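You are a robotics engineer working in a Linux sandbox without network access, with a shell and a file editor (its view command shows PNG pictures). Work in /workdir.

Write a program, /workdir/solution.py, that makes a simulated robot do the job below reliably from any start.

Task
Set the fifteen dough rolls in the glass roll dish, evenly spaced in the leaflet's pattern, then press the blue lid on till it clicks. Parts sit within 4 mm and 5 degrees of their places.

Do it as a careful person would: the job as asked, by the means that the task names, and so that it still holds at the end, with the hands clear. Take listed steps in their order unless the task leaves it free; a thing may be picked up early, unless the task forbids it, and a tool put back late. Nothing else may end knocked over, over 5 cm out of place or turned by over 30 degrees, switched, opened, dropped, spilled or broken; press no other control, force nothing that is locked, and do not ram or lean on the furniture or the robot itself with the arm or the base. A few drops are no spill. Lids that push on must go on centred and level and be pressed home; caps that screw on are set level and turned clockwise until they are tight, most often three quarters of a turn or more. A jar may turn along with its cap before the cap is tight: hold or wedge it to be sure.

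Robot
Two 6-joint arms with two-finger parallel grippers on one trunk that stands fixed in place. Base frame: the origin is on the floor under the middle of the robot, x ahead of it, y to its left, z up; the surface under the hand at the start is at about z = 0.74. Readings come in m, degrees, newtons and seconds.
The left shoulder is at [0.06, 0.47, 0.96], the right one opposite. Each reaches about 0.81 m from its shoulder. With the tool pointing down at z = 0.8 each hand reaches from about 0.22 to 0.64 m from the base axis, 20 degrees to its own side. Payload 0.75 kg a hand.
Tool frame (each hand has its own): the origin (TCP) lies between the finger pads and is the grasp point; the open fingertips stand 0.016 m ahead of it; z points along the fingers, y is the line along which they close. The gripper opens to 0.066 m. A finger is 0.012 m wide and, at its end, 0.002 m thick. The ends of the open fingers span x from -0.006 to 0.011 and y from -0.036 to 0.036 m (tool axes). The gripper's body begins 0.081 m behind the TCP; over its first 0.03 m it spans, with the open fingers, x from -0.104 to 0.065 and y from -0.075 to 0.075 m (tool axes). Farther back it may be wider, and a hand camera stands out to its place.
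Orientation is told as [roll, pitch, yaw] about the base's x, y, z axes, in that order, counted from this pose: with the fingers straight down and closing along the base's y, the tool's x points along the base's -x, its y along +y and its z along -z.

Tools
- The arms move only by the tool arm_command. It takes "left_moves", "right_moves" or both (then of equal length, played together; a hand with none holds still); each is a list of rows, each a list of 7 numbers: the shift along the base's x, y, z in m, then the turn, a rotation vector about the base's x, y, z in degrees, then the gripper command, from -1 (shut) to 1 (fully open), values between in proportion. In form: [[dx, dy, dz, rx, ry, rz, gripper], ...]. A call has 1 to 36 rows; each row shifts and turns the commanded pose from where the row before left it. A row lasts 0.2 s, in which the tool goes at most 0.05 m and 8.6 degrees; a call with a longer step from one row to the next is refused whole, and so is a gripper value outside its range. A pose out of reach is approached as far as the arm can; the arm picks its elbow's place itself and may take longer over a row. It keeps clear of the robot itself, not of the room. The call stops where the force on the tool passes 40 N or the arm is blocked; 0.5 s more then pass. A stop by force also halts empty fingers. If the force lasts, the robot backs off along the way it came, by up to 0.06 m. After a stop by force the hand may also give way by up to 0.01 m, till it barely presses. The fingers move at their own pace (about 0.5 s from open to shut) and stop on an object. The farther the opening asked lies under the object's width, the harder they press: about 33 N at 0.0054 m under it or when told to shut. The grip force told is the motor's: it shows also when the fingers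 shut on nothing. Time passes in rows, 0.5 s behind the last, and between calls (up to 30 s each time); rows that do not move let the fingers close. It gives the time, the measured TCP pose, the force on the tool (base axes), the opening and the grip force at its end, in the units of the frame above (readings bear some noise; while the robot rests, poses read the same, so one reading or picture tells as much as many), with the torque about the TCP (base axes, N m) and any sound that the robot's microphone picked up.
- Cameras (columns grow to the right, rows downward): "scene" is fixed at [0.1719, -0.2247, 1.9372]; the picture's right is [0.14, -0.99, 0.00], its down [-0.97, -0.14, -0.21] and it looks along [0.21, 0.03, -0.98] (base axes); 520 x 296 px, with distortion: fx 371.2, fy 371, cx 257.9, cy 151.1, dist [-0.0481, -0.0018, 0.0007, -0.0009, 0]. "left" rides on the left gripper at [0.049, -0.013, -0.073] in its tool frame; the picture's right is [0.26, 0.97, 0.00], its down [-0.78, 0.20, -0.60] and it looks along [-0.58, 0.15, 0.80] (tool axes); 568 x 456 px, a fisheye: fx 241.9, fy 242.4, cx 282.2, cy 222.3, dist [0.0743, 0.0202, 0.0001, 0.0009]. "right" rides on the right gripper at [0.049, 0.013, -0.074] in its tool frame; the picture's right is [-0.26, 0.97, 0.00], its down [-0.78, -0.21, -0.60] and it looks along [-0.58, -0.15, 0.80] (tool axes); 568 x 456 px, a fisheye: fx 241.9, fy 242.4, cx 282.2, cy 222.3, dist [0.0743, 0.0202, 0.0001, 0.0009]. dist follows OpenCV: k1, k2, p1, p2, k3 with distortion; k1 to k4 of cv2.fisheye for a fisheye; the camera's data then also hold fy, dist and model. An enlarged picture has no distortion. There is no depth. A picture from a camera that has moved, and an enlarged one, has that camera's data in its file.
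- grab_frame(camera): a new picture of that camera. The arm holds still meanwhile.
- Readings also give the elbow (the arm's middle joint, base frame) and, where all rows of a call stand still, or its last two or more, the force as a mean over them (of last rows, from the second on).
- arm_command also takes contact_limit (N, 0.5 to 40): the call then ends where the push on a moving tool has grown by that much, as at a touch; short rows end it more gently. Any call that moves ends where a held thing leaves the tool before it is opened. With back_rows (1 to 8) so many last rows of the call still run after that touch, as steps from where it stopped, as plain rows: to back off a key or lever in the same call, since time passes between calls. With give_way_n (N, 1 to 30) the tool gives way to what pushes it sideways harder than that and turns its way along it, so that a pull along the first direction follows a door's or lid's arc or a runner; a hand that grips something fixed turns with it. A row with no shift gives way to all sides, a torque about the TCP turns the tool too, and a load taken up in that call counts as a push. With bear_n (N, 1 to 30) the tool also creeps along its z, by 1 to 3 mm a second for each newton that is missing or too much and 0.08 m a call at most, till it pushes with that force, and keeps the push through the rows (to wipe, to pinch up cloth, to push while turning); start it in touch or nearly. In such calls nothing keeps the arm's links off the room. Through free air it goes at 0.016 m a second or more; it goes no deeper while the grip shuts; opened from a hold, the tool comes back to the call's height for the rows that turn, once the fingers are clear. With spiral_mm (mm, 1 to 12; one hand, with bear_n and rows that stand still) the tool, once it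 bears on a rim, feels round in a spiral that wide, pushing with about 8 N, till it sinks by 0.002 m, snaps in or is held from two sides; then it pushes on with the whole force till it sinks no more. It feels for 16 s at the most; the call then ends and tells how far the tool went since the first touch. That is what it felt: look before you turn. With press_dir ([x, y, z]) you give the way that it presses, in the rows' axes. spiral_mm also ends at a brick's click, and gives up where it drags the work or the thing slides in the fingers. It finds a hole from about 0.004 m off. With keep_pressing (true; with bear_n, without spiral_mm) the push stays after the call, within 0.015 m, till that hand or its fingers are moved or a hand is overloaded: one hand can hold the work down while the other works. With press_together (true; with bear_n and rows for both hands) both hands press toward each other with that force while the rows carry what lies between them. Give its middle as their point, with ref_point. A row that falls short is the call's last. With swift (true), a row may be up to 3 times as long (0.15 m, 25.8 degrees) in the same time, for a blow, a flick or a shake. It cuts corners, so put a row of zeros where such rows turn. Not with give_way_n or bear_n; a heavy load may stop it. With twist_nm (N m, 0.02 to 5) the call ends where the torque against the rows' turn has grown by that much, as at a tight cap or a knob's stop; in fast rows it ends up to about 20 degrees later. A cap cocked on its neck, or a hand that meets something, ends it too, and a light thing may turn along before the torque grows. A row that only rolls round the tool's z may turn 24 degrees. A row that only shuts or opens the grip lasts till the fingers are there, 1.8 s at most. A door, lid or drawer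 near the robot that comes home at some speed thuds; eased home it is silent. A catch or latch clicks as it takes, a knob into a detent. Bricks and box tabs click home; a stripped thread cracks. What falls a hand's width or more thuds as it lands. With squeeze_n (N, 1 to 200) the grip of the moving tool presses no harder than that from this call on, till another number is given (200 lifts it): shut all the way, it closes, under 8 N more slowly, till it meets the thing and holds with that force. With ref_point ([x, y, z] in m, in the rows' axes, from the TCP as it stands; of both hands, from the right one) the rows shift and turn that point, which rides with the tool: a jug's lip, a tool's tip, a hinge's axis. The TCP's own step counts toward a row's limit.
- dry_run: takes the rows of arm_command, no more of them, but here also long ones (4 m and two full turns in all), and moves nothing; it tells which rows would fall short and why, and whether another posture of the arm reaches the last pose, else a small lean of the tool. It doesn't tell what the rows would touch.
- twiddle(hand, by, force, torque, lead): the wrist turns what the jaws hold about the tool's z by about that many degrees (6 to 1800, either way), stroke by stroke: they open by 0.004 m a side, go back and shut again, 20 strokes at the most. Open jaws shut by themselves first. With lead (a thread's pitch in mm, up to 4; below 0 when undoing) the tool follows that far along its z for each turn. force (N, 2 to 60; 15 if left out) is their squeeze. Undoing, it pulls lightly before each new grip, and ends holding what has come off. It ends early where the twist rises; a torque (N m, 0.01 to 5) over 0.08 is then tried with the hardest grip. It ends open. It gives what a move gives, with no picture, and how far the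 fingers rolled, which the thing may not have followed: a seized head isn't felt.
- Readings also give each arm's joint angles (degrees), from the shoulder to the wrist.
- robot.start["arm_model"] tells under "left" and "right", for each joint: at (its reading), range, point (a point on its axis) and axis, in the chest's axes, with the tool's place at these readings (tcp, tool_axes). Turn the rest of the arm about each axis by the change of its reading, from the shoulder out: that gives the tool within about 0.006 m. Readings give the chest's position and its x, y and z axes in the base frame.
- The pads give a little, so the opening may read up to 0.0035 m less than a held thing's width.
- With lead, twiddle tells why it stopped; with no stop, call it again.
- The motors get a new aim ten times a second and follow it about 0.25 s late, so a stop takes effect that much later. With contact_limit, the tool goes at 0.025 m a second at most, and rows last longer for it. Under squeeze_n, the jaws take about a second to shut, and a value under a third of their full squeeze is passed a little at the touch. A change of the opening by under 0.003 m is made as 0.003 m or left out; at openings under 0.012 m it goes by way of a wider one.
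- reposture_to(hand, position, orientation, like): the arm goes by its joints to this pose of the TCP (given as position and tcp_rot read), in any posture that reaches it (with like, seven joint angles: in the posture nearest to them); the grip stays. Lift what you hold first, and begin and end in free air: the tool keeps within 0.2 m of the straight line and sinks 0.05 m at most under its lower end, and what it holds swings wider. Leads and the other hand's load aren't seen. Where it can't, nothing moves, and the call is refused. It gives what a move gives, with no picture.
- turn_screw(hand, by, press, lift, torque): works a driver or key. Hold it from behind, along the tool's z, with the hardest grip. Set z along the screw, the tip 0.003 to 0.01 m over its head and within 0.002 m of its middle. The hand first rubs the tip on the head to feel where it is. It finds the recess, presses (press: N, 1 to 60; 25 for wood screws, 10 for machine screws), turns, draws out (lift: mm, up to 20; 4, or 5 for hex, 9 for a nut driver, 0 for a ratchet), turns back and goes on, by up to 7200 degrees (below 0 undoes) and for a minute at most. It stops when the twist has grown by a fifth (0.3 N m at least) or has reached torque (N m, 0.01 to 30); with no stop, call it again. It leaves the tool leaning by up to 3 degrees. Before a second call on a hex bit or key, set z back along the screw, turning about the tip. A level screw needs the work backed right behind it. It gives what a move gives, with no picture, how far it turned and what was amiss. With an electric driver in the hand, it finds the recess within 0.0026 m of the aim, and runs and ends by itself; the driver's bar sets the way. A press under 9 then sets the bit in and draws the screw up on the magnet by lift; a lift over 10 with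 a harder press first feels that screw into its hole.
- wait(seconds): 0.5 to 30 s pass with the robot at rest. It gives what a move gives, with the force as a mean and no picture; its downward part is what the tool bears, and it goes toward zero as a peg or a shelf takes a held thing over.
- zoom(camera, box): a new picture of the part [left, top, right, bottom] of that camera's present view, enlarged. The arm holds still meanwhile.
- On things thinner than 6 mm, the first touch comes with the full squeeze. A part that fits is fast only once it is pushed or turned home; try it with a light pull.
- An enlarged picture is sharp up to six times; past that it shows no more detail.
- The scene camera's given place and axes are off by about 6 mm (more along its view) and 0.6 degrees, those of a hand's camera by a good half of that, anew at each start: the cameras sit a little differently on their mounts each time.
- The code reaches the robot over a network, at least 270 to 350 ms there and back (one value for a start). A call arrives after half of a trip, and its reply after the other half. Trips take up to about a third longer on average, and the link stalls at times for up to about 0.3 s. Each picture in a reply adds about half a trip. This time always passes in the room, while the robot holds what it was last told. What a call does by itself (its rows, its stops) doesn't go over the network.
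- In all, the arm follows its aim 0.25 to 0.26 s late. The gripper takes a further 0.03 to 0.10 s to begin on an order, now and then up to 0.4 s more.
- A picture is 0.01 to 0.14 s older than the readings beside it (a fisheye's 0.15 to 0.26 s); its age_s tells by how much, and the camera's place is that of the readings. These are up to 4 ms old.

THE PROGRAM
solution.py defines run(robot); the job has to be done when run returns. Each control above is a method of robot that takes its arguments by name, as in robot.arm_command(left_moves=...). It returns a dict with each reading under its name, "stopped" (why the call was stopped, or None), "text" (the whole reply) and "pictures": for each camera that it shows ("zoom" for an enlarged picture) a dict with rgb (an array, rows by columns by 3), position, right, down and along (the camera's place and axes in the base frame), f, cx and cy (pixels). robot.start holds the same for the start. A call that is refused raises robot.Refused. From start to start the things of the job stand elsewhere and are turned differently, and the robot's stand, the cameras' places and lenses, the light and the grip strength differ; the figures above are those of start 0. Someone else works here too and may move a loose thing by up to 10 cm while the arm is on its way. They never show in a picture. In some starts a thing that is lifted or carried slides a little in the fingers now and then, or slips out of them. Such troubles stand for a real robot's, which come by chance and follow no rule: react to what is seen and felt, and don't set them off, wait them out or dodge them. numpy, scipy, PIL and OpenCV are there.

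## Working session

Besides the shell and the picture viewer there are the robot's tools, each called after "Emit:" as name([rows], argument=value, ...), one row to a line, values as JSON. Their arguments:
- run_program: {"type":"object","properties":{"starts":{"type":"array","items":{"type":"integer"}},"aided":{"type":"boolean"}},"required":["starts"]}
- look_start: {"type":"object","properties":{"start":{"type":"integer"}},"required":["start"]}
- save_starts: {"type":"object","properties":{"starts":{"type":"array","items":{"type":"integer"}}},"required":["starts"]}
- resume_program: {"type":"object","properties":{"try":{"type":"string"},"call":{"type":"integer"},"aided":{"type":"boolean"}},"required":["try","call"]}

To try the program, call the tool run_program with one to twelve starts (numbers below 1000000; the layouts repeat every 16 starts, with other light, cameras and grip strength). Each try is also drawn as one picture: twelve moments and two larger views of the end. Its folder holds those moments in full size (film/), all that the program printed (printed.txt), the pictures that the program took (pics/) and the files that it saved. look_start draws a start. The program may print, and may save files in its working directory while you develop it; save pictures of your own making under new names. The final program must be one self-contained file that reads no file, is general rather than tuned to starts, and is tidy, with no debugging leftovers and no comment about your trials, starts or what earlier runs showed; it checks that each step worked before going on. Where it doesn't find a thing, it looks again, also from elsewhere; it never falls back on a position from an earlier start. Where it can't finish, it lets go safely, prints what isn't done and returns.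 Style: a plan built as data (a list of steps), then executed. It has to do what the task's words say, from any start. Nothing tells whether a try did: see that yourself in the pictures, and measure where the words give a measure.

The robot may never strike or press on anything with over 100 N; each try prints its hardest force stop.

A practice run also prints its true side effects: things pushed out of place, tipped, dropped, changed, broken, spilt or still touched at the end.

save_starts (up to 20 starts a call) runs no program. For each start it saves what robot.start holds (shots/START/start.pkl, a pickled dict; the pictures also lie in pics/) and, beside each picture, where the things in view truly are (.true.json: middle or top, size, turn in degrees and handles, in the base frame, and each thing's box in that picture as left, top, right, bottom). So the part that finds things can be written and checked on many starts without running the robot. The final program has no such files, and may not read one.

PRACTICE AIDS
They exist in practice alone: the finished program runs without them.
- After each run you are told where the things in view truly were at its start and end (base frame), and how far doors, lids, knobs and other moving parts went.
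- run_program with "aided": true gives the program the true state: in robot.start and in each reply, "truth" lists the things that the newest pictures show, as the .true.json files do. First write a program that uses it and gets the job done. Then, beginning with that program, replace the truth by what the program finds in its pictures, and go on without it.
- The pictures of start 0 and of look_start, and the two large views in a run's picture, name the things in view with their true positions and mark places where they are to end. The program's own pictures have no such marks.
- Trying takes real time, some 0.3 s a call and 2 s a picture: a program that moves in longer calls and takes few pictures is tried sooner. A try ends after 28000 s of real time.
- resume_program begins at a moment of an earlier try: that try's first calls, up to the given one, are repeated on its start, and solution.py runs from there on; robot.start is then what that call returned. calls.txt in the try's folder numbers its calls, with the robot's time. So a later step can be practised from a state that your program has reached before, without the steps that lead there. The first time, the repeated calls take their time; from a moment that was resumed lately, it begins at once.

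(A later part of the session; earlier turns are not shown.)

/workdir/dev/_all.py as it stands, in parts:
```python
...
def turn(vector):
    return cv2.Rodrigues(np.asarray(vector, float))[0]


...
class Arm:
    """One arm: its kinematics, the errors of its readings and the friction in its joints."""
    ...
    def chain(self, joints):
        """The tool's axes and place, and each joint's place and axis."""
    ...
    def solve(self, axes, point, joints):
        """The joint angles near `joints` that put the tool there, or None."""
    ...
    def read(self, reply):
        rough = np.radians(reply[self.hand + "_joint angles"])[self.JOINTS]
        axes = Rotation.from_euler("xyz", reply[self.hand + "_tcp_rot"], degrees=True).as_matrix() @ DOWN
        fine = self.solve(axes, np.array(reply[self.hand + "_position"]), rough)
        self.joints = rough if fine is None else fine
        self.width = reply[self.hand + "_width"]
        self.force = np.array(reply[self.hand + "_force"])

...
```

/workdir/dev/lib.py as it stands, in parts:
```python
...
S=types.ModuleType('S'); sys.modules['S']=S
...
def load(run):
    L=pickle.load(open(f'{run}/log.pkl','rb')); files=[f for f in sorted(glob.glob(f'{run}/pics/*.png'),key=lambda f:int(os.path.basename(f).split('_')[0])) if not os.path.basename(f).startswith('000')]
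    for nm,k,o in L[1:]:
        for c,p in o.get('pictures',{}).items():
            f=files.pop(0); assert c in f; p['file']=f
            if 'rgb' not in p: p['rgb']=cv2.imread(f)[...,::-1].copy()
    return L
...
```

```bash
cd /workdir; cat > dev/lags.py <<'E'
from lib import *
run,h,n0,n1=sys.argv[1],sys.argv[2],int(sys.argv[3]),int(sys.argv[4])
L=pickle.load(open(run+'/log.pkl','rb')); a=S.Arm(types.SimpleNamespace(start=L[0][2]),h); R,p=a.chain(a.order)[:2]; qp=a.joints
for n,(nm,k,o) in enumerate(L):
    if h+'_moves' in k and nm=='arm_command':
        for r in k[h+'_moves']: p=p+r[:3]; R=S.turn(np.radians(r[3:6]))@R
        a.read(o); qc=a.solve(R,p,a.joints); Rr,pr=a.chain(a.joints)[:2]
        if n0<=n<n1: print(n,len(k[h+'_moves']),'g%.2f'%r[6],'q',np.degrees(a.joints).round(0).astype(int),'mv',np.degrees(a.joints-qp).round(2),'lag',np.degrees(qc-a.joints).round(2),'F',a.force.round(0).astype(int),'t',o['time_s'])
        qp=a.joints
E
python3 dev/lags.py runs/005_start4 right 0 102 | sed 's/  */ /g'
```

```text
2 7 g1.00 q [38 17 82 13 98 38] mv [-12.59 10.71 0.88 12.38 3.65 -12. ] lag [ 0.14 0.64 -0.84 -0.01 0.51 -0.31] F [-7 -5 -3] t 6.4
4 13 g1.00 q [ 28 -20 139 18 39 -14] mv [ -9.41 -36.79 56.81 5.2 -58.43 -52.06] lag [ 0.51 0.07 0.39 -1.06 -1.22 1.05] F [6 4 1] t 10.2
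6 9 g1.00 q [ 21 11 100 15 66 -40] mv [ -7.32 31.2 -38.89 -3.05 26.55 -25.4 ] lag [ 0.25 0.48 -0.69 -0.96 -0.68 0.31] F [-8 -3 -1] t 13.2
8 17 g1.00 q [ 40 19 82 -21 71 55] mv [ 18.9 7.96 -17.42 -35.53 5.12 94.22] lag [ 0.07 0.6 -1.31 -0.15 0.83 0.15] F [-6 -5 -2] t 17.9
10 10 g1.00 q [44 24 87 -3 51 25] mv [ 3.94 4.95 5.06 17.85 -19.54 -29.37] lag [ 0.32 0.55 -0.38 -0.59 -0.03 0.49] F [0 0 4] t 21.2
12 15 g1.00 q [59 35 63 -9 95 94] mv [ 15.48 10.75 -24.68 -6.09 44.03 69.16] lag [-0.21 0.55 -1.13 0.74 0.51 0.07] F [ -6 -10 -3] t 25.4
14 27 g1.00 q [ 41 20 82 21 77 -53] mv [ -18.18 -14.43 19.24 29.67 -17.85 -147.1 ] lag [ 0.37 -1.82 0.83 -0.86 -1.53 -0.02] F [ 6 6 -1] t 32.1
16 11 g1.00 q [ 49 15 90 5 81 -82] mv [ 8.46 -5.65 7.75 -15.17 3.69 -29.61] lag [ 0.36 -1.85 1.4 -0.81 -1.73 0.01] F [ 7 8 -1] t 35.6
18 25 g1.00 q [16 11 89 9 94 0] mv [-33.75 -3.82 -0.79 4.04 13.35 82.73] lag [ 0.15 0.61 -0.56 -0.65 0.01 0.24] F [-8 -2 -2] t 41.9
20 12 g1.00 q [-17 20 74 -5 102 -3] mv [-32.68 8.9 -14.98 -14.12 7.64 -3.02] lag [ 0.44 0.33 -0.27 -0.97 -0.18 0.39] F [-9 4 -4] t 45.5
22 17 g1.00 q [-27 23 71 -4 97 -86] mv [ -9.52 2.85 -2.92 0.44 -5.44 -83.8 ] lag [ 0.16 -0.86 1.25 -0.72 -2.35 -0.13] F [-7 4 -2] t 50.2
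24 14 g1.00 q [ -7 -19 121 0 76 -7] mv [ 19.78 -41.68 50.08 4.34 -20.43 78.95] lag [ 0.69 -0.18 0.58 -0.85 -0.97 1.02] F [ 6 -1 2] t 54.3
44 17 g1.00 q [ 48 34 83 -11 54 50] mv [ 54.66 53.07 -37.82 -10.83 -22.47 57.51] lag [ 0.14 0.69 -1.28 -0.36 0.47 0.5 ] F [-7 -7 1] t 103.1
45 3 g1.00 q [ 48 34 83 -11 53 50] mv [-0.34 -0.21 -0.1 -0.07 -0.37 0.15] lag [-0.1 -1.13 -1.18 -0.3 0.43 0.35] F [ 1 0 -5] t 104.5
46 3 g1.00 q [ 48 33 83 -11 54 50] mv [ 0.06 -0.41 -0.14 -0.07 0.52 0.21] lag [ 0.23 -1.27 -1.04 -0.23 0.5 0.14] F [ 0 1 -5] t 106.0
48 8 g1.00 q [ 47 40 85 -11 45 51] mv [-0.29 6.06 2.39 -0.04 -9.37 0.95] lag [-0.09 1.21 -1.27 -0.44 1.07 0.49] F [1 1 5] t 108.9
49 3 g1.00 q [ 48 40 85 -11 44 51] mv [ 0.24 0.73 -0.32 -0.24 -0.57 -0.03] lag [-0.42 1.29 -0.95 -0.2 1.23 0.53] F [-3 -3 8] t 110.3
50 3 g1.00 q [ 48 40 85 -11 45 51] mv [ 0.06 0.01 0.04 -0.04 0.62 -0.18] lag [-1.01 1.51 -0.99 -0.16 1.74 0.71] F [0 3 6] t 111.7
51 3 g1.00 q [ 48 41 85 -11 45 51] mv [-0.01 0.24 -0.36 0.02 0.1 0.34] lag [-1.28 1.47 -0.63 -0.18 1.09 0.37] F [ 3 6 10] t 113.1
52 3 g1.00 q [ 48 41 85 -11 45 51] mv [-0.01 0.16 -0.16 0.16 0.52 -0.4 ] lag [-1.52 1.44 -0.48 -0.34 1.59 0.77] F [1 6 8] t 114.5
53 3 g1.00 q [ 48 41 85 -11 45 51] mv [-0.03 0.02 -0.03 0.12 0.07 -0.11] lag [-1.77 1.41 -0.44 -0.46 1.63 0.88] F [1 7 8] t 115.9
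54 3 g1.00 q [ 48 41 85 -11 45 51] mv [ 0. 0.01 0.03 -0.23 0.15 0.36] lag [-2.04 1.4 -0.47 -0.23 1.55 0.52] F [ 4 12 11] t 117.3
55 3 g1.00 q [ 48 41 85 -11 45 52] mv [-0.05 0.03 0.04 -0.05 -0.38 0.38] lag [-2.21 1.38 -0.51 -0.18 1.3 0.13] F [ 3 10 10] t 118.8
56 3 g1.00 q [ 47 41 85 -11 45 52] mv [-0.06 -0.01 0. -0.07 0.39 0.18] lag [-2.3 1.38 -0.51 -0.12 1.57 -0.05] F [1 8 8] t 120.2
58 2 g-1.00 q [ 46 41 85 -11 46 52] mv [-1.38 0.35 0.51 -0.05 0.34 0.57] lag [-0.92 1.02 -1.03 -0.07 1.23 -0.62] F [1 4 5] t 123.7
60 5 g-1.00 q [47 33 81 -9 58 48] mv [ 0.46 -7.97 -4.61 2.26 12.09 -4.53] lag [ 0.18 -1.18 -1.42 0.06 0.91 0.08] F [ 0 0 -6] t 126.0
61 7 g-1.00 q [ 40 13 115 -10 41 45] mv [ -6.16 -20.54 34.83 -1.33 -16.55 -3.07] lag [ 0.06 -0.39 -0.31 -0.74 -0.13 0.5 ] F [ 6 5 -3] t 128.2
63 9 g-1.00 q [ 41 24 119 -15 27 51] mv [ 0.27 11.12 3.22 -4.63 -13.85 5.63] lag [ 0.27 1.2 -0.77 -0.36 0.34 0.58] F [2 2 3] t 131.3
64 3 g-1.00 q [ 40 24 119 -15 27 50] mv [-0.21 0.73 -0.04 0.03 -0.56 -0.04] lag [ 0.02 1.14 -0.74 -0.39 0.1 0.62] F [0 0 4] t 132.7
65 3 g-1.00 q [ 40 25 119 -15 27 50] mv [-0.02 0.11 0.06 -0.15 -0.28 -0.16] lag [ 0.39 1.05 -0.8 -0.24 0.14 0.78] F [ 1 -2 5] t 134.3
66 3 g-1.00 q [ 40 24 119 -15 27 51] mv [ 0.03 -0.02 0.06 -0.21 -0.1 0.22] lag [ 0.46 -0.21 -0.86 -0.03 0.24 0.56] F [ 4 1 -4] t 135.7
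67 3 g-1.00 q [ 40 24 119 -15 26 50] mv [-0.02 -0.06 0.06 0.12 -0.06 -0.03] lag [ 0.58 -0.33 -0.92 -0.15 0.3 0.59] F [ 3 2 -5] t 137.1
68 3 g-1.00 q [ 40 24 119 -15 26 50] mv [-0.06 -0.01 -0.04 0.3 -0.09 -0.63] lag [ 0.72 -0.46 -0.88 -0.45 0.17 1.22] F [ 4 1 -4] t 138.5
73 2 g0.42 q [ 40 24 119 -15 26 49] mv [-0.46 -0.36 0.17 0.3 0.08 -0.45] lag [ 1.19 -0.11 -1.05 -0.75 0.09 1.67] F [ 2 -3 -5] t 144.4
74 8 g0.42 q [ 42 14 115 -11 40 46] mv [ 1.71 -10.5 -3.41 3.87 13.69 -3.31] lag [ 0.42 -0.32 -1.35 -0.59 0.72 0.86] F [ 0 0 -6] t 146.8
75 2 g1.00 q [ 42 14 115 -11 40 46] mv [ 0.03 -0.03 -0.21 -0.28 0.31 0.22] lag [ 0.39 -0.29 -1.14 -0.31 0.41 0.65] F [ 0 -1 -5] t 148.2
77 8 g1.00 q [29 37 79 -5 52 30] mv [-12.57 23.93 -36.6 5.52 11.58 -16.56] lag [ 0.19 0.81 -1.75 -0.63 1.12 0.41] F [-9 -5 1] t 151.2
78 3 g1.00 q [29 37 78 -5 52 30] mv [-0.08 -0.01 -0.32 -0.02 -0.22 -0.2 ] lag [ 0.04 -0.76 -1.43 -0.61 0.68 0.6 ] F [ 2 1 -3] t 152.6
80 8 g1.00 q [29 45 80 -8 44 31] mv [ 0.32 7.22 1.64 -2.29 -7.73 1.92] lag [ 0.32 0.64 -0.88 -0.77 0.62 0.69] F [-1 -1 4] t 155.5
81 3 g1.00 q [29 45 80 -8 43 31] mv [-0.06 -0.04 0.29 -0.08 -0.7 0.02] lag [ 0.02 -0.78 -1.17 -0.69 0.95 0.67] F [10 6 -4] t 156.9
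82 3 g1.00 q [29 45 80 -8 44 32] mv [ 0.04 -0.04 -0.1 -0.01 0.5 0.04] lag [-0.01 -1.1 -1.07 -0.68 0.36 0.63] F [ 2 0 -6] t 158.3
83 3 g1.00 q [29 44 80 -8 42 31] mv [-0.03 -0.39 0.05 0.16 -1.46 -0.2 ] lag [-0.01 -0.97 -1.12 -0.84 0.88 0.83] F [11 6 -4] t 159.7
84 3 g1.00 q [29 44 80 -8 44 31] mv [-0.07 -0.01 0.08 0.05 1.55 0.03] lag [ 0.01 0.33 -1.19 -0.89 0.76 0.81] F [-3 -2 1] t 161.2
85 3 g1.00 q [29 44 80 -8 43 31] mv [ 0.01 0.11 -0.14 -0.03 -0.54 0.12] lag [ 0.02 0.27 -1.05 -0.86 0.1 0.69] F [-5 -3 2] t 162.6
87 2 g-1.00 q [29 44 80 -8 43 31] mv [-0.06 0. -0.02 0.09 -0.49 -0.13] lag [ 0.07 0.26 -1.03 -0.95 0.59 0.82] F [-1 -1 0] t 167.0
89 5 g-1.00 q [29 36 77 -7 56 30] mv [-0.01 -8.25 -2.71 0.8 12.67 -1.26] lag [ 0.08 -1.31 -1.52 -0.21 0.97 0.15] F [ 1 -1 -6] t 169.3
90 12 g-1.00 q [ 0 -1 134 2 33 -4] mv [-28.88 -37.22 56.26 8.5 -22.2 -33.75] lag [ 0.52 -0.08 0.35 -1.81 -1.18 2.05] F [ 8 1 -3] t 172.6
92 9 g-1.00 q [ 1 14 138 1 14 -3] mv [ 0.67 15.14 4.47 -0.79 -19.04 0.5 ] lag [ 0.68 1.28 -0.19 -3.51 -0.73 4.06] F [1 0 4] t 175.7
93 3 g-1.00 q [ 0 15 138 3 13 -5] mv [-0.59 0.55 0.07 2.08 -1.29 -2.11] lag [ 0.63 1.35 -0.26 -5.59 -0.68 6.18] F [1 0 4] t 177.1
98 2 g0.42 q [ 0 15 138 1 13 -3] mv [-0.07 0.02 0.14 -2.03 -0.09 2.2 ] lag [ 0.7 1.34 -0.4 -3.57 -0.59 3.98] F [ 0 -1 3] t 182.9
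99 8 g0.42 q [ 1 0 135 0 32 -1] mv [ 0.73 -14.25 -3.75 -1.27 18.59 1.81] lag [ 0.72 -0.08 -0.84 -2.56 0.01 3.18] F [ 0 0 -8] t 185.3
100 2 g1.00 q [ 1 0 135 -1 32 0] mv [ 0.05 -0.23 -0.07 -0.85 0.09 1.35] lag [ 0.68 0.14 -0.77 -1.7 -0.09 1.83] F [ 2 -1 -4] t 186.8
```

```bash
cd /workdir && ls -la . src dev runs && cat src/p1_arm.py
```

```text
.:
total 56
drwxr-xr-x  9 agent agent  4096 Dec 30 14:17 .
drwxr-xr-x 22 root  root   4096 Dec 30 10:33 ..
drwxr-xr-x  2 agent agent  4096 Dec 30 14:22 dev
drwxr-xr-x  2 agent agent  4096 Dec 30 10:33 pics
drwxr-xr-x  8 agent agent  4096 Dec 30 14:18 runs
drwxr-xr-x 18 agent agent  4096 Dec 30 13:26 shots
-rw-r--r--  1 agent agent 20088 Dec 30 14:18 solution.py
drwxr-xr-x  2 agent agent  4096 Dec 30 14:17 src
drwxr-xr-x  3 agent agent  4096 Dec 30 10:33 start0
drwxr-xr-x  2 agent agent  4096 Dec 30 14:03 view

dev:
total 140
drwxr-xr-x 2 agent agent  4096 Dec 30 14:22 .
drwxr-xr-x 9 agent agent  4096 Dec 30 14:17 ..
-rw-r--r-- 1 agent agent 16038 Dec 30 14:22 _all.py
-rw-r--r-- 1 agent agent  1658 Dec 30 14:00 base.py
-rw-r--r-- 1 agent agent  2272 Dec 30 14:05 cam.py
-rw-r--r-- 1 agent agent  2905 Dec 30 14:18 e1.py
-rw-r--r-- 1 agent agent  2073 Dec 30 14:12 fit.py
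-rw-r--r-- 1 agent agent  1092 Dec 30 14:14 fric.py
-rw-r--r-- 1 agent agent   966 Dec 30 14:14 kin.py
-rw-r--r-- 1 agent agent   696 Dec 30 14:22 lags.py
-rw-r--r-- 1 agent agent 41679 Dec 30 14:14 layouts.pkl
-rw-r--r-- 1 agent agent  1617 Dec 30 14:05 leaf.py
-rw-r--r-- 1 agent agent  2011 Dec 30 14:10 leaf2.py
-rw-r--r-- 1 agent agent  1490 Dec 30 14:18 lib.py
-rw-r--r-- 1 agent agent   562 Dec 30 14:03 mont.py
-rw-r--r-- 1 agent agent  3358 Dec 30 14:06 pre.py
-rw-r--r-- 1 agent agent  1385 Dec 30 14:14 reach.py
-rw-r--r-- 1 agent agent  5638 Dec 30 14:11 sfm.py
-rw-r--r-- 1 agent agent   990 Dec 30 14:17 t1.py
-rw-r--r-- 1 agent agent  1448 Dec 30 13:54 tile.py
-rw-r--r-- 1 agent agent  1145 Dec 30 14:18 wrap.py

runs:
total 32
drwxr-xr-x 8 agent agent 4096 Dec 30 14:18 .
drwxr-xr-x 9 agent agent 4096 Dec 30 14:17 ..
drwxr-xr-x 3 agent agent 4096 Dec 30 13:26 002_start1
drwxr-xr-x 4 agent agent 4096 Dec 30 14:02 003_start0
drwxr-xr-x 4 agent agent 4096 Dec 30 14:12 004_start0
drwxr-xr-x 4 agent agent 4096 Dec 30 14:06 004_start14
drwxr-xr-x 4 agent agent 4096 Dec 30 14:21 005_start3
drwxr-xr-x 4 agent agent 4096 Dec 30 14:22 005_start4

src:
total 28
drwxr-xr-x 2 agent agent 4096 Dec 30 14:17 .
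drwxr-xr-x 9 agent agent 4096 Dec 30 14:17 ..
-rw-r--r-- 1 agent agent 9073 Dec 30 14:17 p1_arm.py
-rw-r--r-- 1 agent agent 6965 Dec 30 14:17 p2_view.py
"""Set fifteen dough rolls in the glass dish in the leaflet's pattern and press the lid on.

Lengths are in metres and points in the base frame. A pose is the vector
[x, y, z, lean about x, lean about y, spin], with its angles in radians.
"""
from dataclasses import dataclass

import cv2
import numpy as np
from scipy.optimize import least_squares
from scipy.spatial.transform import Rotation

DOWN = np.diag([-1.0, 1.0, -1.0])
UP = np.array([0.0, 0.0, 1.0])
OPEN = 0.066
FINGERTIP = 0.016


class Trouble(Exception):
    """A step could not be done."""


# ---------------------------------------------------------------- geometry

def turn(vector):
    return cv2.Rodrigues(np.asarray(vector, float))[0]


def turn_vector(matrix):
    return Rotation.from_matrix(matrix).as_rotvec()


def unit(vectors):
    return vectors / (np.linalg.norm(vectors, axis=-1, keepdims=True) + 1e-12)


def attitude(pose):
    """The tool's axes, as columns, at a pose."""
    return turn([pose[3], pose[4], 0.0]) @ turn(UP * pose[5]) @ DOWN


def in_degrees(x, y, z, lean_x=0.0, lean_y=0.0, spin=0.0):
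    return np.r_[x, y, z, np.radians([lean_x, lean_y, spin])]


def shifted(pose, shift):
    return np.r_[pose[:3] + shift, pose[3:]]


# -------------------------------------------------------------------- arms

class Arm:
    """One arm: its kinematics, the errors of its readings and the friction in its joints."""

    JOINTS = [0, 1, 3, 4, 5, 6]
    STICKING = np.radians([0.3, 1.2, 0.8, 0.6, 0.5, 0.3])
    TRIM_JOINTS = [0, 1, 4]

    def __init__(self, robot, hand):
        self.robot, self.hand = robot, hand
        model = robot.start["arm_model"][hand]
        chest = np.array(robot.start["chest axes"]).T
        origin = np.array(robot.start["chest position"])
        self.home = np.radians(model["at"])[self.JOINTS]
        self.limits = np.radians(model["range"])[self.JOINTS]
        self.origins = np.array(model["point"])[self.JOINTS] @ chest.T + origin
        self.axes = unit(np.array(model["axis"])[self.JOINTS] @ chest.T)
        self.home_point = chest @ model["tcp"] + origin
        self.home_axes = Rotation.from_matrix(chest @ np.array(model["tool_axes"]).T).as_matrix()
        self.shoulder = self.origins[1]
        self.offsets = np.zeros(6)
        self.mount = np.zeros(6)
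        self.opening = OPEN
        self.read(robot.start)
        self.order = self.joints.copy()
        self.lag_up, self.lag_down = self.STICKING / 2, -self.STICKING / 2
        self.pose = np.r_[self.tool()[1], np.radians(robot.start[hand + "_tcp_rot"])]

    def chain(self, joints):
        """The tool's axes and place, and each joint's place and axis."""
        rotation, shift, origins, axes = np.eye(3), np.zeros(3), [], []
        for origin, axis, angle in zip(self.origins, self.axes, joints - self.home):
            origins.append(rotation @ origin + shift)
            axes.append(rotation @ axis)
            step = turn(axes[-1] * angle)
            rotation, shift = step @ rotation, step @ (shift - origins[-1]) + origins[-1]
        return rotation @ self.home_axes, rotation @ self.home_point + shift, np.array(origins), np.array(axes)

    def solve(self, axes, point, joints):
        """The joint angles near `joints` that put the tool there, or None."""
        for _ in range(40):
            now_axes, now_point, origins, joint_axes = self.chain(joints)
            error = np.r_[point - now_point, turn_vector(axes @ now_axes.T)]
            if np.abs(error).max() < 1e-5:
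                return joints
            jacobian = np.r_[np.cross(joint_axes, now_point - origins).T, joint_axes.T]
            step = np.linalg.lstsq(jacobian, error, rcond=None)[0]
            joints = joints + step / max(1.0, np.abs(step).max() / 0.4)
        return None

    def joints_at(self, pose):
        """The joint readings at which the tool truly has this pose, or None if out of reach."""
        side = np.sign(self.shoulder[1])
        way = pose[:2] - self.shoulder[:2]
        heading = -side * np.arctan2(way[1], way[0])
        joints = self.solve(attitude(pose), pose[:3], np.array([heading, 0.3, 1.5, 0.0, 1.3, heading + side * pose[5]]))
        if joints is None:
            return None
        joints = joints - self.offsets
        spare = np.radians([8, 5, 18, 8, 5, 8])
        inside = (joints > self.limits[:, 0] + spare) & (joints < self.limits[:, 1] - spare)
        return joints if inside.all() and joints[4] > 0.25 else None

    def read(self, reply):
        rough = np.radians(reply[self.hand + "_joint angles"])[self.JOINTS]
        axes = Rotation.from_euler("xyz", reply[self.hand + "_tcp_rot"], degrees=True).as_matrix() @ DOWN
        fine = self.solve(axes, np.array(reply[self.hand + "_position"]), rough)
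        self.joints = rough if fine is None else fine
        self.width = reply[self.hand + "_width"]
        self.force = np.array(reply[self.hand + "_force"])

    def tool(self):
        """Where the tool truly is: its axes and its place."""
        return self.chain(self.joints + self.offsets)[:2]

    def send(self, orders, **options):
        """Play a list of commanded joint angles as rows, and learn from how the joints trail them."""
        before, replies = self.joints, []
        for first in range(0, len(orders), 36):
            rows, (axes, point) = [], self.chain(self.order)[:2]
            for order in orders[first:first + 36]:
                next_axes, next_point = self.chain(order)[:2]
                step = np.r_[next_point - point, np.degrees(turn_vector(next_axes @ axes.T))]
                rows.append(step.round(6).tolist() + [2 * self.opening / OPEN - 1])
                axes, point = next_axes, next_point
            replies.append(self.robot.arm_command(**{self.hand + "_moves": rows}, **options))
            self.order = order
            self.read(replies[-1])
            if replies[-1]["stopped"]:
                self.order = self.joints + (self.lag_up + self.lag_down) / 2
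                self.pose = np.r_[self.tool()[1], self.pose[3:]]
                return replies[-1]
        lag, moved = self.order - self.joints, self.joints - before
        rose, fell = moved > np.radians(0.12), moved < -np.radians(0.12)
        self.lag_up = np.where(rose, lag, np.where(fell, lag + self.STICKING, np.maximum(self.lag_up, lag)))
        self.lag_down = np.where(fell, lag, np.where(rose, lag - self.STICKING, np.minimum(self.lag_down, lag)))
        return replies[-1]

    def lag_toward(self, way):
        """How far each command must lead its joint for the joint to go this way."""
        still = np.abs(way) < np.radians(0.02)
        return np.where(still, self.order - self.joints, np.where(way > 0, self.lag_up, self.lag_down))

    def move(self, *poses, pace=0.03, rest=1, **options):
        """Go through the poses on straight lines; `pace` is the mean length of a row."""
        path, joints = [], self.joints
        for pose in poses:
            if self.joints_at(pose) is None:
                raise Trouble(f"the {self.hand} hand cannot reach {np.round(pose[:3], 3)}")
            change = pose - self.pose
            count = int(max(np.linalg.norm(change[:3]) / pace, np.linalg.norm(change[3:]) / np.radians(5.5))) + 2
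            for part in np.arange(1, count + 1) / count:
                between = self.pose + change * (part - 0.05 * np.sin(2 * np.pi * part))
                solved = self.solve(attitude(between), between[:3], joints + self.offsets)
                if solved is not None:
                    joints = solved - self.offsets
                    path.append(joints)
            self.pose = np.array(pose, float)
        lag, orders = self.order - self.joints, []
        for index, joints in enumerate(path):
            way = joints - (path[index - 1] if index else self.joints)
            wanted = np.where(np.abs(way) < np.radians(0.02), lag, self.lag_toward(way))
            lag = lag + np.clip(wanted - lag, -0.012, 0.012)
            orders.append(joints + lag)
        return self.send(orders + orders[-1:] * rest, **options)

    def trim(self, point, across=0.0007, upright=0.001, tries=9):
        """Nudge the tool against its friction till it is at the point; tells whether it got there."""
        for attempt in range(tries + 1):
            _, now, origins, axes = self.chain(self.joints + self.offsets)
            error = point - now
            if np.linalg.norm(error[:2]) < across and abs(error[2]) < upright:
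                return True
            if attempt == tries:
                return False
            error[2] *= abs(error[2]) > 0.7 * upright
            way = np.zeros(6)
            way[self.TRIM_JOINTS] = np.linalg.solve(np.cross(axes, now - origins)[self.TRIM_JOINTS].T, error)
            self.send([self.joints + way + self.lag_toward(way)] * 3)

    def set_fingers(self, opening, **options):
        self.opening = opening
        return self.send([self.order] * 2, **options)

    def look(self):
        return View(self.robot.grab_frame(camera=self.hand)["pictures"][self.hand], self)
```

```bash
cd /workdir && cat src/p2_view.py && cat dev/lib.py dev/wrap.py dev/e1.py
```

```text
# ---------------------------------------------------------------- pictures

def finger_slices(width, margin=0.0):
    """Outlines across both fingers, from tip to root, in the tool frame: [finger, slice, point, xyz]."""
    back = np.r_[np.linspace(0.0, 0.066, 12), 0.08, 0.097]
    half = np.minimum(0.0065 + 0.34 * back, 0.029)[:, None] + margin
    thick = np.minimum(0.0025 + 0.37 * back, 0.022)[:, None] + 2 * margin
    across = np.tile(np.linspace(-1, 1, 5), 2)
    outer = np.repeat([0.0, 1.0], 5)
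    depth = FINGERTIP - back[:, None] + margin * (back[:, None] == 0) + 0 * outer
    finger = np.stack([0.001 + half * across, width / 2 - margin + thick * outer, depth], -1)
    return np.array([finger, finger * [1, -1, 1]])


class View:
    """A picture from a hand's fisheye camera, with the camera's true place."""

    def __init__(self, picture, arm):
        self.rgb, self.arm, self.joints, self.width = picture["rgb"], arm, arm.joints, arm.width
        self.focal = np.array([picture["f"], picture.get("fy", picture["f"])])
        self.middle = np.array([picture["cx"], picture["cy"]])
        self.bend = np.r_[picture["dist"][3::-1], 1.0]
        axes, point = arm.chain(arm.joints)[:2]
        told = Rotation.from_matrix(np.array([picture[name] for name in ("right", "down", "along")]).T)
        self.on_tool = axes.T @ told.as_matrix(), axes.T @ (picture["position"] - point)
        self.settle()

    def placed(self, offsets, mount):
        axes, point = self.arm.chain(self.joints + offsets)[:2]
        return axes @ turn(mount[:3]) @ self.on_tool[0], point + axes @ (self.on_tool[1] + mount[3:])

    def settle(self, margin=0.002):
        """Take over the arm's calibration, and mark the pixels that show neither gripper nor lens rim."""
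        self.axes, self.position = self.placed(self.arm.offsets, self.arm.mount)
        self.tool_axes, self.tool_point = self.arm.chain(self.joints + self.arm.offsets)[:2]
        height, width = self.rgb.shape[:2]
        grid = np.stack(np.meshgrid(np.arange(0, width, 4) + 1.5, np.arange(0, height, 4) + 1.5), -1)
        rays = self.rays(grid)
        clear = (rays @ self.axes[:, 2] > 0.47) & (rays @ self.tool_axes[:, 2] > 0.2)
        self.clear = cv2.resize(clear.astype(np.uint8), (width, height), interpolation=cv2.INTER_NEAREST)
        for finger in self.project(finger_slices(self.width, margin) @ self.tool_axes.T + self.tool_point):
            for pair in zip(finger, finger[1:]):
                cv2.fillConvexPoly(self.clear, cv2.convexHull(np.vstack(pair).round().astype(np.int32)), 0)

    def project(self, points):
        local = (points - self.position) @ self.axes
        off_axis = np.hypot(local[..., 0], local[..., 1]) + 1e-12
        angle = np.arctan2(off_axis, local[..., 2])
        scale = angle * np.polyval(self.bend, angle ** 2) / off_axis
        return local[..., :2] * scale[..., None] * self.focal + self.middle

    def rays(self, pixels):
        flat = (pixels - self.middle) / self.focal
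        angles = np.linspace(0.0, 1.6, 400)
        angle = np.interp(np.linalg.norm(flat, axis=-1), angles * np.polyval(self.bend, angles ** 2), angles)
        return np.concatenate([unit(flat) * np.sin(angle)[..., None], np.cos(angle)[..., None]], -1) @ self.axes.T

    def sample(self, image, points):
        """The image's values where the points show, and whether they do show."""
        pixels = self.project(points).astype(np.float32).reshape(-1, points.shape[-2], 2)
        values = cv2.remap(image, pixels, None, cv2.INTER_LINEAR)
        seen = cv2.remap(self.clear, pixels, None, cv2.INTER_NEAREST) > 0
        return values.reshape(points.shape[:-1] + image.shape[2:]), seen.reshape(points.shape[:-1])


# ------------------------------------------------------------- calibration

def match_features(views):
    """Features that two views share: the views' numbers, and the rays in each camera's own axes."""
    sift, features, matches = cv2.SIFT_create(nfeatures=800, contrastThreshold=0.012), [], []
    for view in views:
        view.settle(margin=0.006)
        spots, looks = sift.detectAndCompute(cv2.cvtColor(view.rgb, cv2.COLOR_RGB2GRAY), view.clear)
        if len(spots) < 10:
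            features.append(None)
            continue
        pixels = np.array([spot.pt for spot in spots]) - 0.25
        features.append((view.rays(pixels) @ view.axes, unit(np.sqrt(looks)).astype(np.float32)))
    for first, one in enumerate(features):
        for second, other in enumerate(features[:first]):
            if one is None or other is None:
                continue
            gaps = 1 - one[1] @ other[1].T
            best, (nearest, runner_up) = gaps.argmin(1), np.partition(gaps, 1, axis=1)[:, :2].T
            good = (nearest < 0.55 * runner_up) & (gaps.argmin(0)[best] == np.arange(len(best)))
            matches.append(np.c_[np.tile([first, second], (good.sum(), 1)), one[0][good], other[0][best[good]]])
    matches = np.vstack(matches)
    return matches[:, :2].astype(int), matches[:, 2:].reshape(-1, 2, 3)


def calibrate(arms, views):
    """Find the joints' zero errors and the cameras' mounts that make matched rays meet.

    Returns the points in which the rays meet.
    """
    pairs, rays = match_features(views)
    spread = np.tile(np.r_[np.radians([2, 1, 1, 4, 3, 0.7]), [0.008] * 3, [0.004] * 3], len(arms))

    def lines(values):
        errors = dict(zip(arms, (values * spread).reshape(-1, 2, 6)))
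        axes, places = map(np.array, zip(*(view.placed(*errors[view.arm]) for view in views)))
        return np.einsum("mkij,mkj->mki", axes[pairs], rays), places[pairs]

    def misses(values):
        ways, places = lines(values)
        normals = np.cross(ways, unit(places[:, 1] - places[:, 0])[:, None])
        miss = (normals[:, 0] * ways[:, 1]).sum(1) / np.sqrt((normals ** 2).sum((1, 2)) + 1e-4)
        return miss * views[0].focal[0]

    values = np.zeros(len(spread))
    for scale in (12, 8, 5, 3, 2, 1.2, 0.8, 0.5, 0.4, 0.4, 0.4, 0.4):
        miss = misses(values)
        slopes = np.array([misses(values + 1e-3 * step) - miss for step in np.eye(len(values))]).T / 1e-3
        weights = 1 / (1 + (miss / (2 * scale)) ** 2) ** 2 / scale ** 2 / 20
        values -= np.linalg.solve(slopes.T * weights @ slopes + np.eye(len(values)), slopes.T @ (weights * miss) + values)
    good = np.abs(misses(values)) < 0.6
    for arm, (offsets, mount) in zip(arms, (values * spread).reshape(-1, 2, 6)):
        arm.offsets, arm.mount = offsets, mount
    for view in views:
        view.settle()
    ways, places = lines(values)
    normal = np.cross(ways[:, 0], ways[:, 1])
    reach = (np.cross(places[:, 1] - places[:, 0], ways[:, 1]) * normal).sum(1) / ((normal ** 2).sum(1) + 1e-12)
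    points = places[:, 0] + ways[:, 0] * reach[:, None]
    return points[good & (reach > 0.1) & (np.linalg.norm(normal, axis=1) > 0.15)], np.bincount(pairs[good].ravel(), minlength=len(views)), good.mean()

import glob,pickle,sys,types,os
import numpy as np,cv2
np.set_printoptions(precision=4,suppress=True,linewidth=200)
S=types.ModuleType('S'); sys.modules['S']=S
exec(compile(''.join(open(f).read() for f in sorted(glob.glob('/workdir/src/p*.py'))),'/workdir/dev/_all.py','exec'),S.__dict__)
open('/workdir/dev/_all.py','w').write(''.join(open(f).read() for f in sorted(glob.glob('/workdir/src/p*.py'))))
def load(run):
    L=pickle.load(open(f'{run}/log.pkl','rb')); files=[f for f in sorted(glob.glob(f'{run}/pics/*.png'),key=lambda f:int(os.path.basename(f).split('_')[0])) if not os.path.basename(f).startswith('000')]
    for nm,k,o in L[1:]:
        for c,p in o.get('pictures',{}).items():
            f=files.pop(0); assert c in f; p['file']=f
            if 'rgb' not in p: p['rgb']=cv2.imread(f)[...,::-1].copy()
    return L
def replay(L):
    rb=types.SimpleNamespace(start=L[0][2]); arms={h:S.Arm(rb,h) for h in('left','right')}; V=[]
    for n,(nm,k,o) in enumerate(L):
        if 'left_position' in o:
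            for a in arms.values(): a.read(o)
        for c,p in o.get('pictures',{}).items():
            if c in arms and n: v=S.View(p,arms[c]); v.tag=nm; v.file=p['file']; v.n=n; v.truth=o.get('truth'); V.append(v)
    return arms,V
def show(name,im): cv2.imwrite(f'/workdir/view/{name}.png',im[...,::-1] if im.ndim==3 else im)
def tile(ims,cols):
    ims=list(ims)+[ims[0]*0]*(-len(ims)%cols); return np.vstack([np.hstack(ims[k:k+cols]) for k in range(0,len(ims),cols)])

import pickle, time as _time, traceback
class _Log:
    def __init__(s, robot):
        s._r=robot; s.start=robot.start; s.Refused=robot.Refused; s.log=[('start',{},s._strip(robot.start))]; s.truth=robot.start.get('truth'); s.notes=[]
    def _strip(s,o):
        o=dict(o); o['pictures']={c:{k:v for k,v in p.items() if k!='rgb'} for c,p in o.get('pictures',{}).items()}; return o
    def __getattr__(s,name):
        def call(**k):
            o=getattr(s._r,name)(**k); s.log.append((name,k,s._strip(o))); s.truth=o.get('truth',s.truth)
            if o.get('stopped'): print(f'   [call {len(s.log)-1} {name} stopped: {o["stopped"]}]')
            extra=[l for l in o['text'].split('\n') if not l.startswith(('left_','right_','chest','time_s','left joints','right joints','taken'))]
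            if name=='arm_command' and extra: print(f'   [call {len(s.log)-1}]',extra)
            return o
        return call
_run=run
def run(robot):
    np.set_printoptions(precision=4,suppress=True,linewidth=200)
    r=_Log(robot)
    try: _run(r)
    except Exception: print(traceback.format_exc())
    finally: pickle.dump(r.log,open('log.pkl','wb'))

SWEEP = [(0.34, 0.20, 1.00, 0, 20, 0), (0.30, 0.30, 0.93, -20, -15, -30), (0.43, 0.28, 0.95, -15, 0, -55), (0.47, 0.22, 0.98, 10, -18, 10),
         (0.44, 0.12, 0.91, -10, -15, -20), (0.33, 0.08, 0.94, 15, 0, 35), (0.36, 0.12, 0.97, -15, 10, -90), (0.31, 0.15, 0.96, 0, 8, -130),(0.40, 0.34, 1.0, -5, 18, -15)]
def run(robot):
    left,right=arms=[Arm(robot,h) for h in('left','right')]
    def mir(a,p):
        s=np.sign(a.shoulder[1]); return in_degrees(*(np.array(p)*[1,s,1,s,1,s]))
    park=(0.32,0.5,1.0,0,0,0)
    left.move(mir(left,park)); views=[]
    for a in (right,left):
        for p in SWEEP:
            a.move(mir(a,p),rest=2); views.append(a.look())
        if a is right:
            for p in [(0.44,0.6,1.02,0,15,15),(0.44,0.68,1.0,0,10,-60)]: a.move(mir(a,p),rest=2); views.append(a.look())
        a.move(mir(a,park))
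    X,n,g=calibrate(arms,views); print(n,g)
    for a in arms: print('  ',a.hand,np.degrees(a.offsets).round(2),np.degrees(a.mount[:3]).round(2),(a.mount[3:]*1000).round(1))
    T=robot.start['truth']; D=[t for t in T if t['name']=='glass roll dish'][0]
    rolls=sorted([t for t in T if 'dough' in t['name'] and t['centre'][0]>0.25],key=lambda t:np.hypot(*(np.array(t['centre'][:2])-right.shoulder[:2])))
    a=right
    def trim(p,**k):
        n=len(robot.log); e0=a.tool()[1]-p; ok=a.trim(p,**k); print('trim',ok,len(robot.log)-n,'from',(e0*1000).round(1),'to',((a.tool()[1]-p)*1000).round(1),'lags',np.degrees(a.lag_down).round(2),np.degrees(a.lag_up).round(2))
    for k,t in enumerate(rolls[:2]):
        c=np.array(t['centre']); pose=np.r_[c+UP*0.007,0,-0.2,0]
        if a.joints_at(shifted(pose,UP*0.07)) is None: continue
        a.move(shifted(pose,UP*0.07)); trim(pose[:3]+UP*0.07,across=0.002,upright=0.004); a.look()
        a.move(pose,pace=0.012); trim(pose[:3],across=0.0015,upright=0.0015); a.look()
        o=a.set_fingers(0.0,squeeze_n=3); print('grip',o['right_width'],o['right_gripper_force'],o['time_s']); a.look()
        print('tcp-roll',((a.tool()[1]-c)*1000).round(1))
        a.move(shifted(pose,UP*0.09)); 
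        goal=np.r_[np.array(D['centre'][:2])+[0,0.116*(1-2*k)],0.745+0.018+0.007+0.002,0,-0.2,0]
        a.move(shifted(goal,UP*0.08)); a.look(); print('width',a.width)
        a.move(shifted(goal,UP*0.003),pace=0.012); trim(goal[:3]); a.look()
        print('held',[x for x in robot.truth if 'dough' in x['name'] and np.linalg.norm(np.array(x['centre'])-goal[:3])<0.03],a.tool()[1])
        for _ in range(3): a.read(robot.wait(seconds=0.5)); print('creep',((a.tool()[1]-goal[:3])*1000).round(1))
        o=a.set_fingers(a.width+0.009); print('open',o['right_width'],((a.tool()[1]-goal[:3])*1000).round(1))
        a.move(shifted(goal,UP*0.08),pace=0.015); a.set_fingers(OPEN); a.look()
        print('placed',[x for x in robot.truth if 'dough' in x['name'] and np.linalg.norm(np.array(x['centre'])-goal[:3])<0.03],goal[:3])
```

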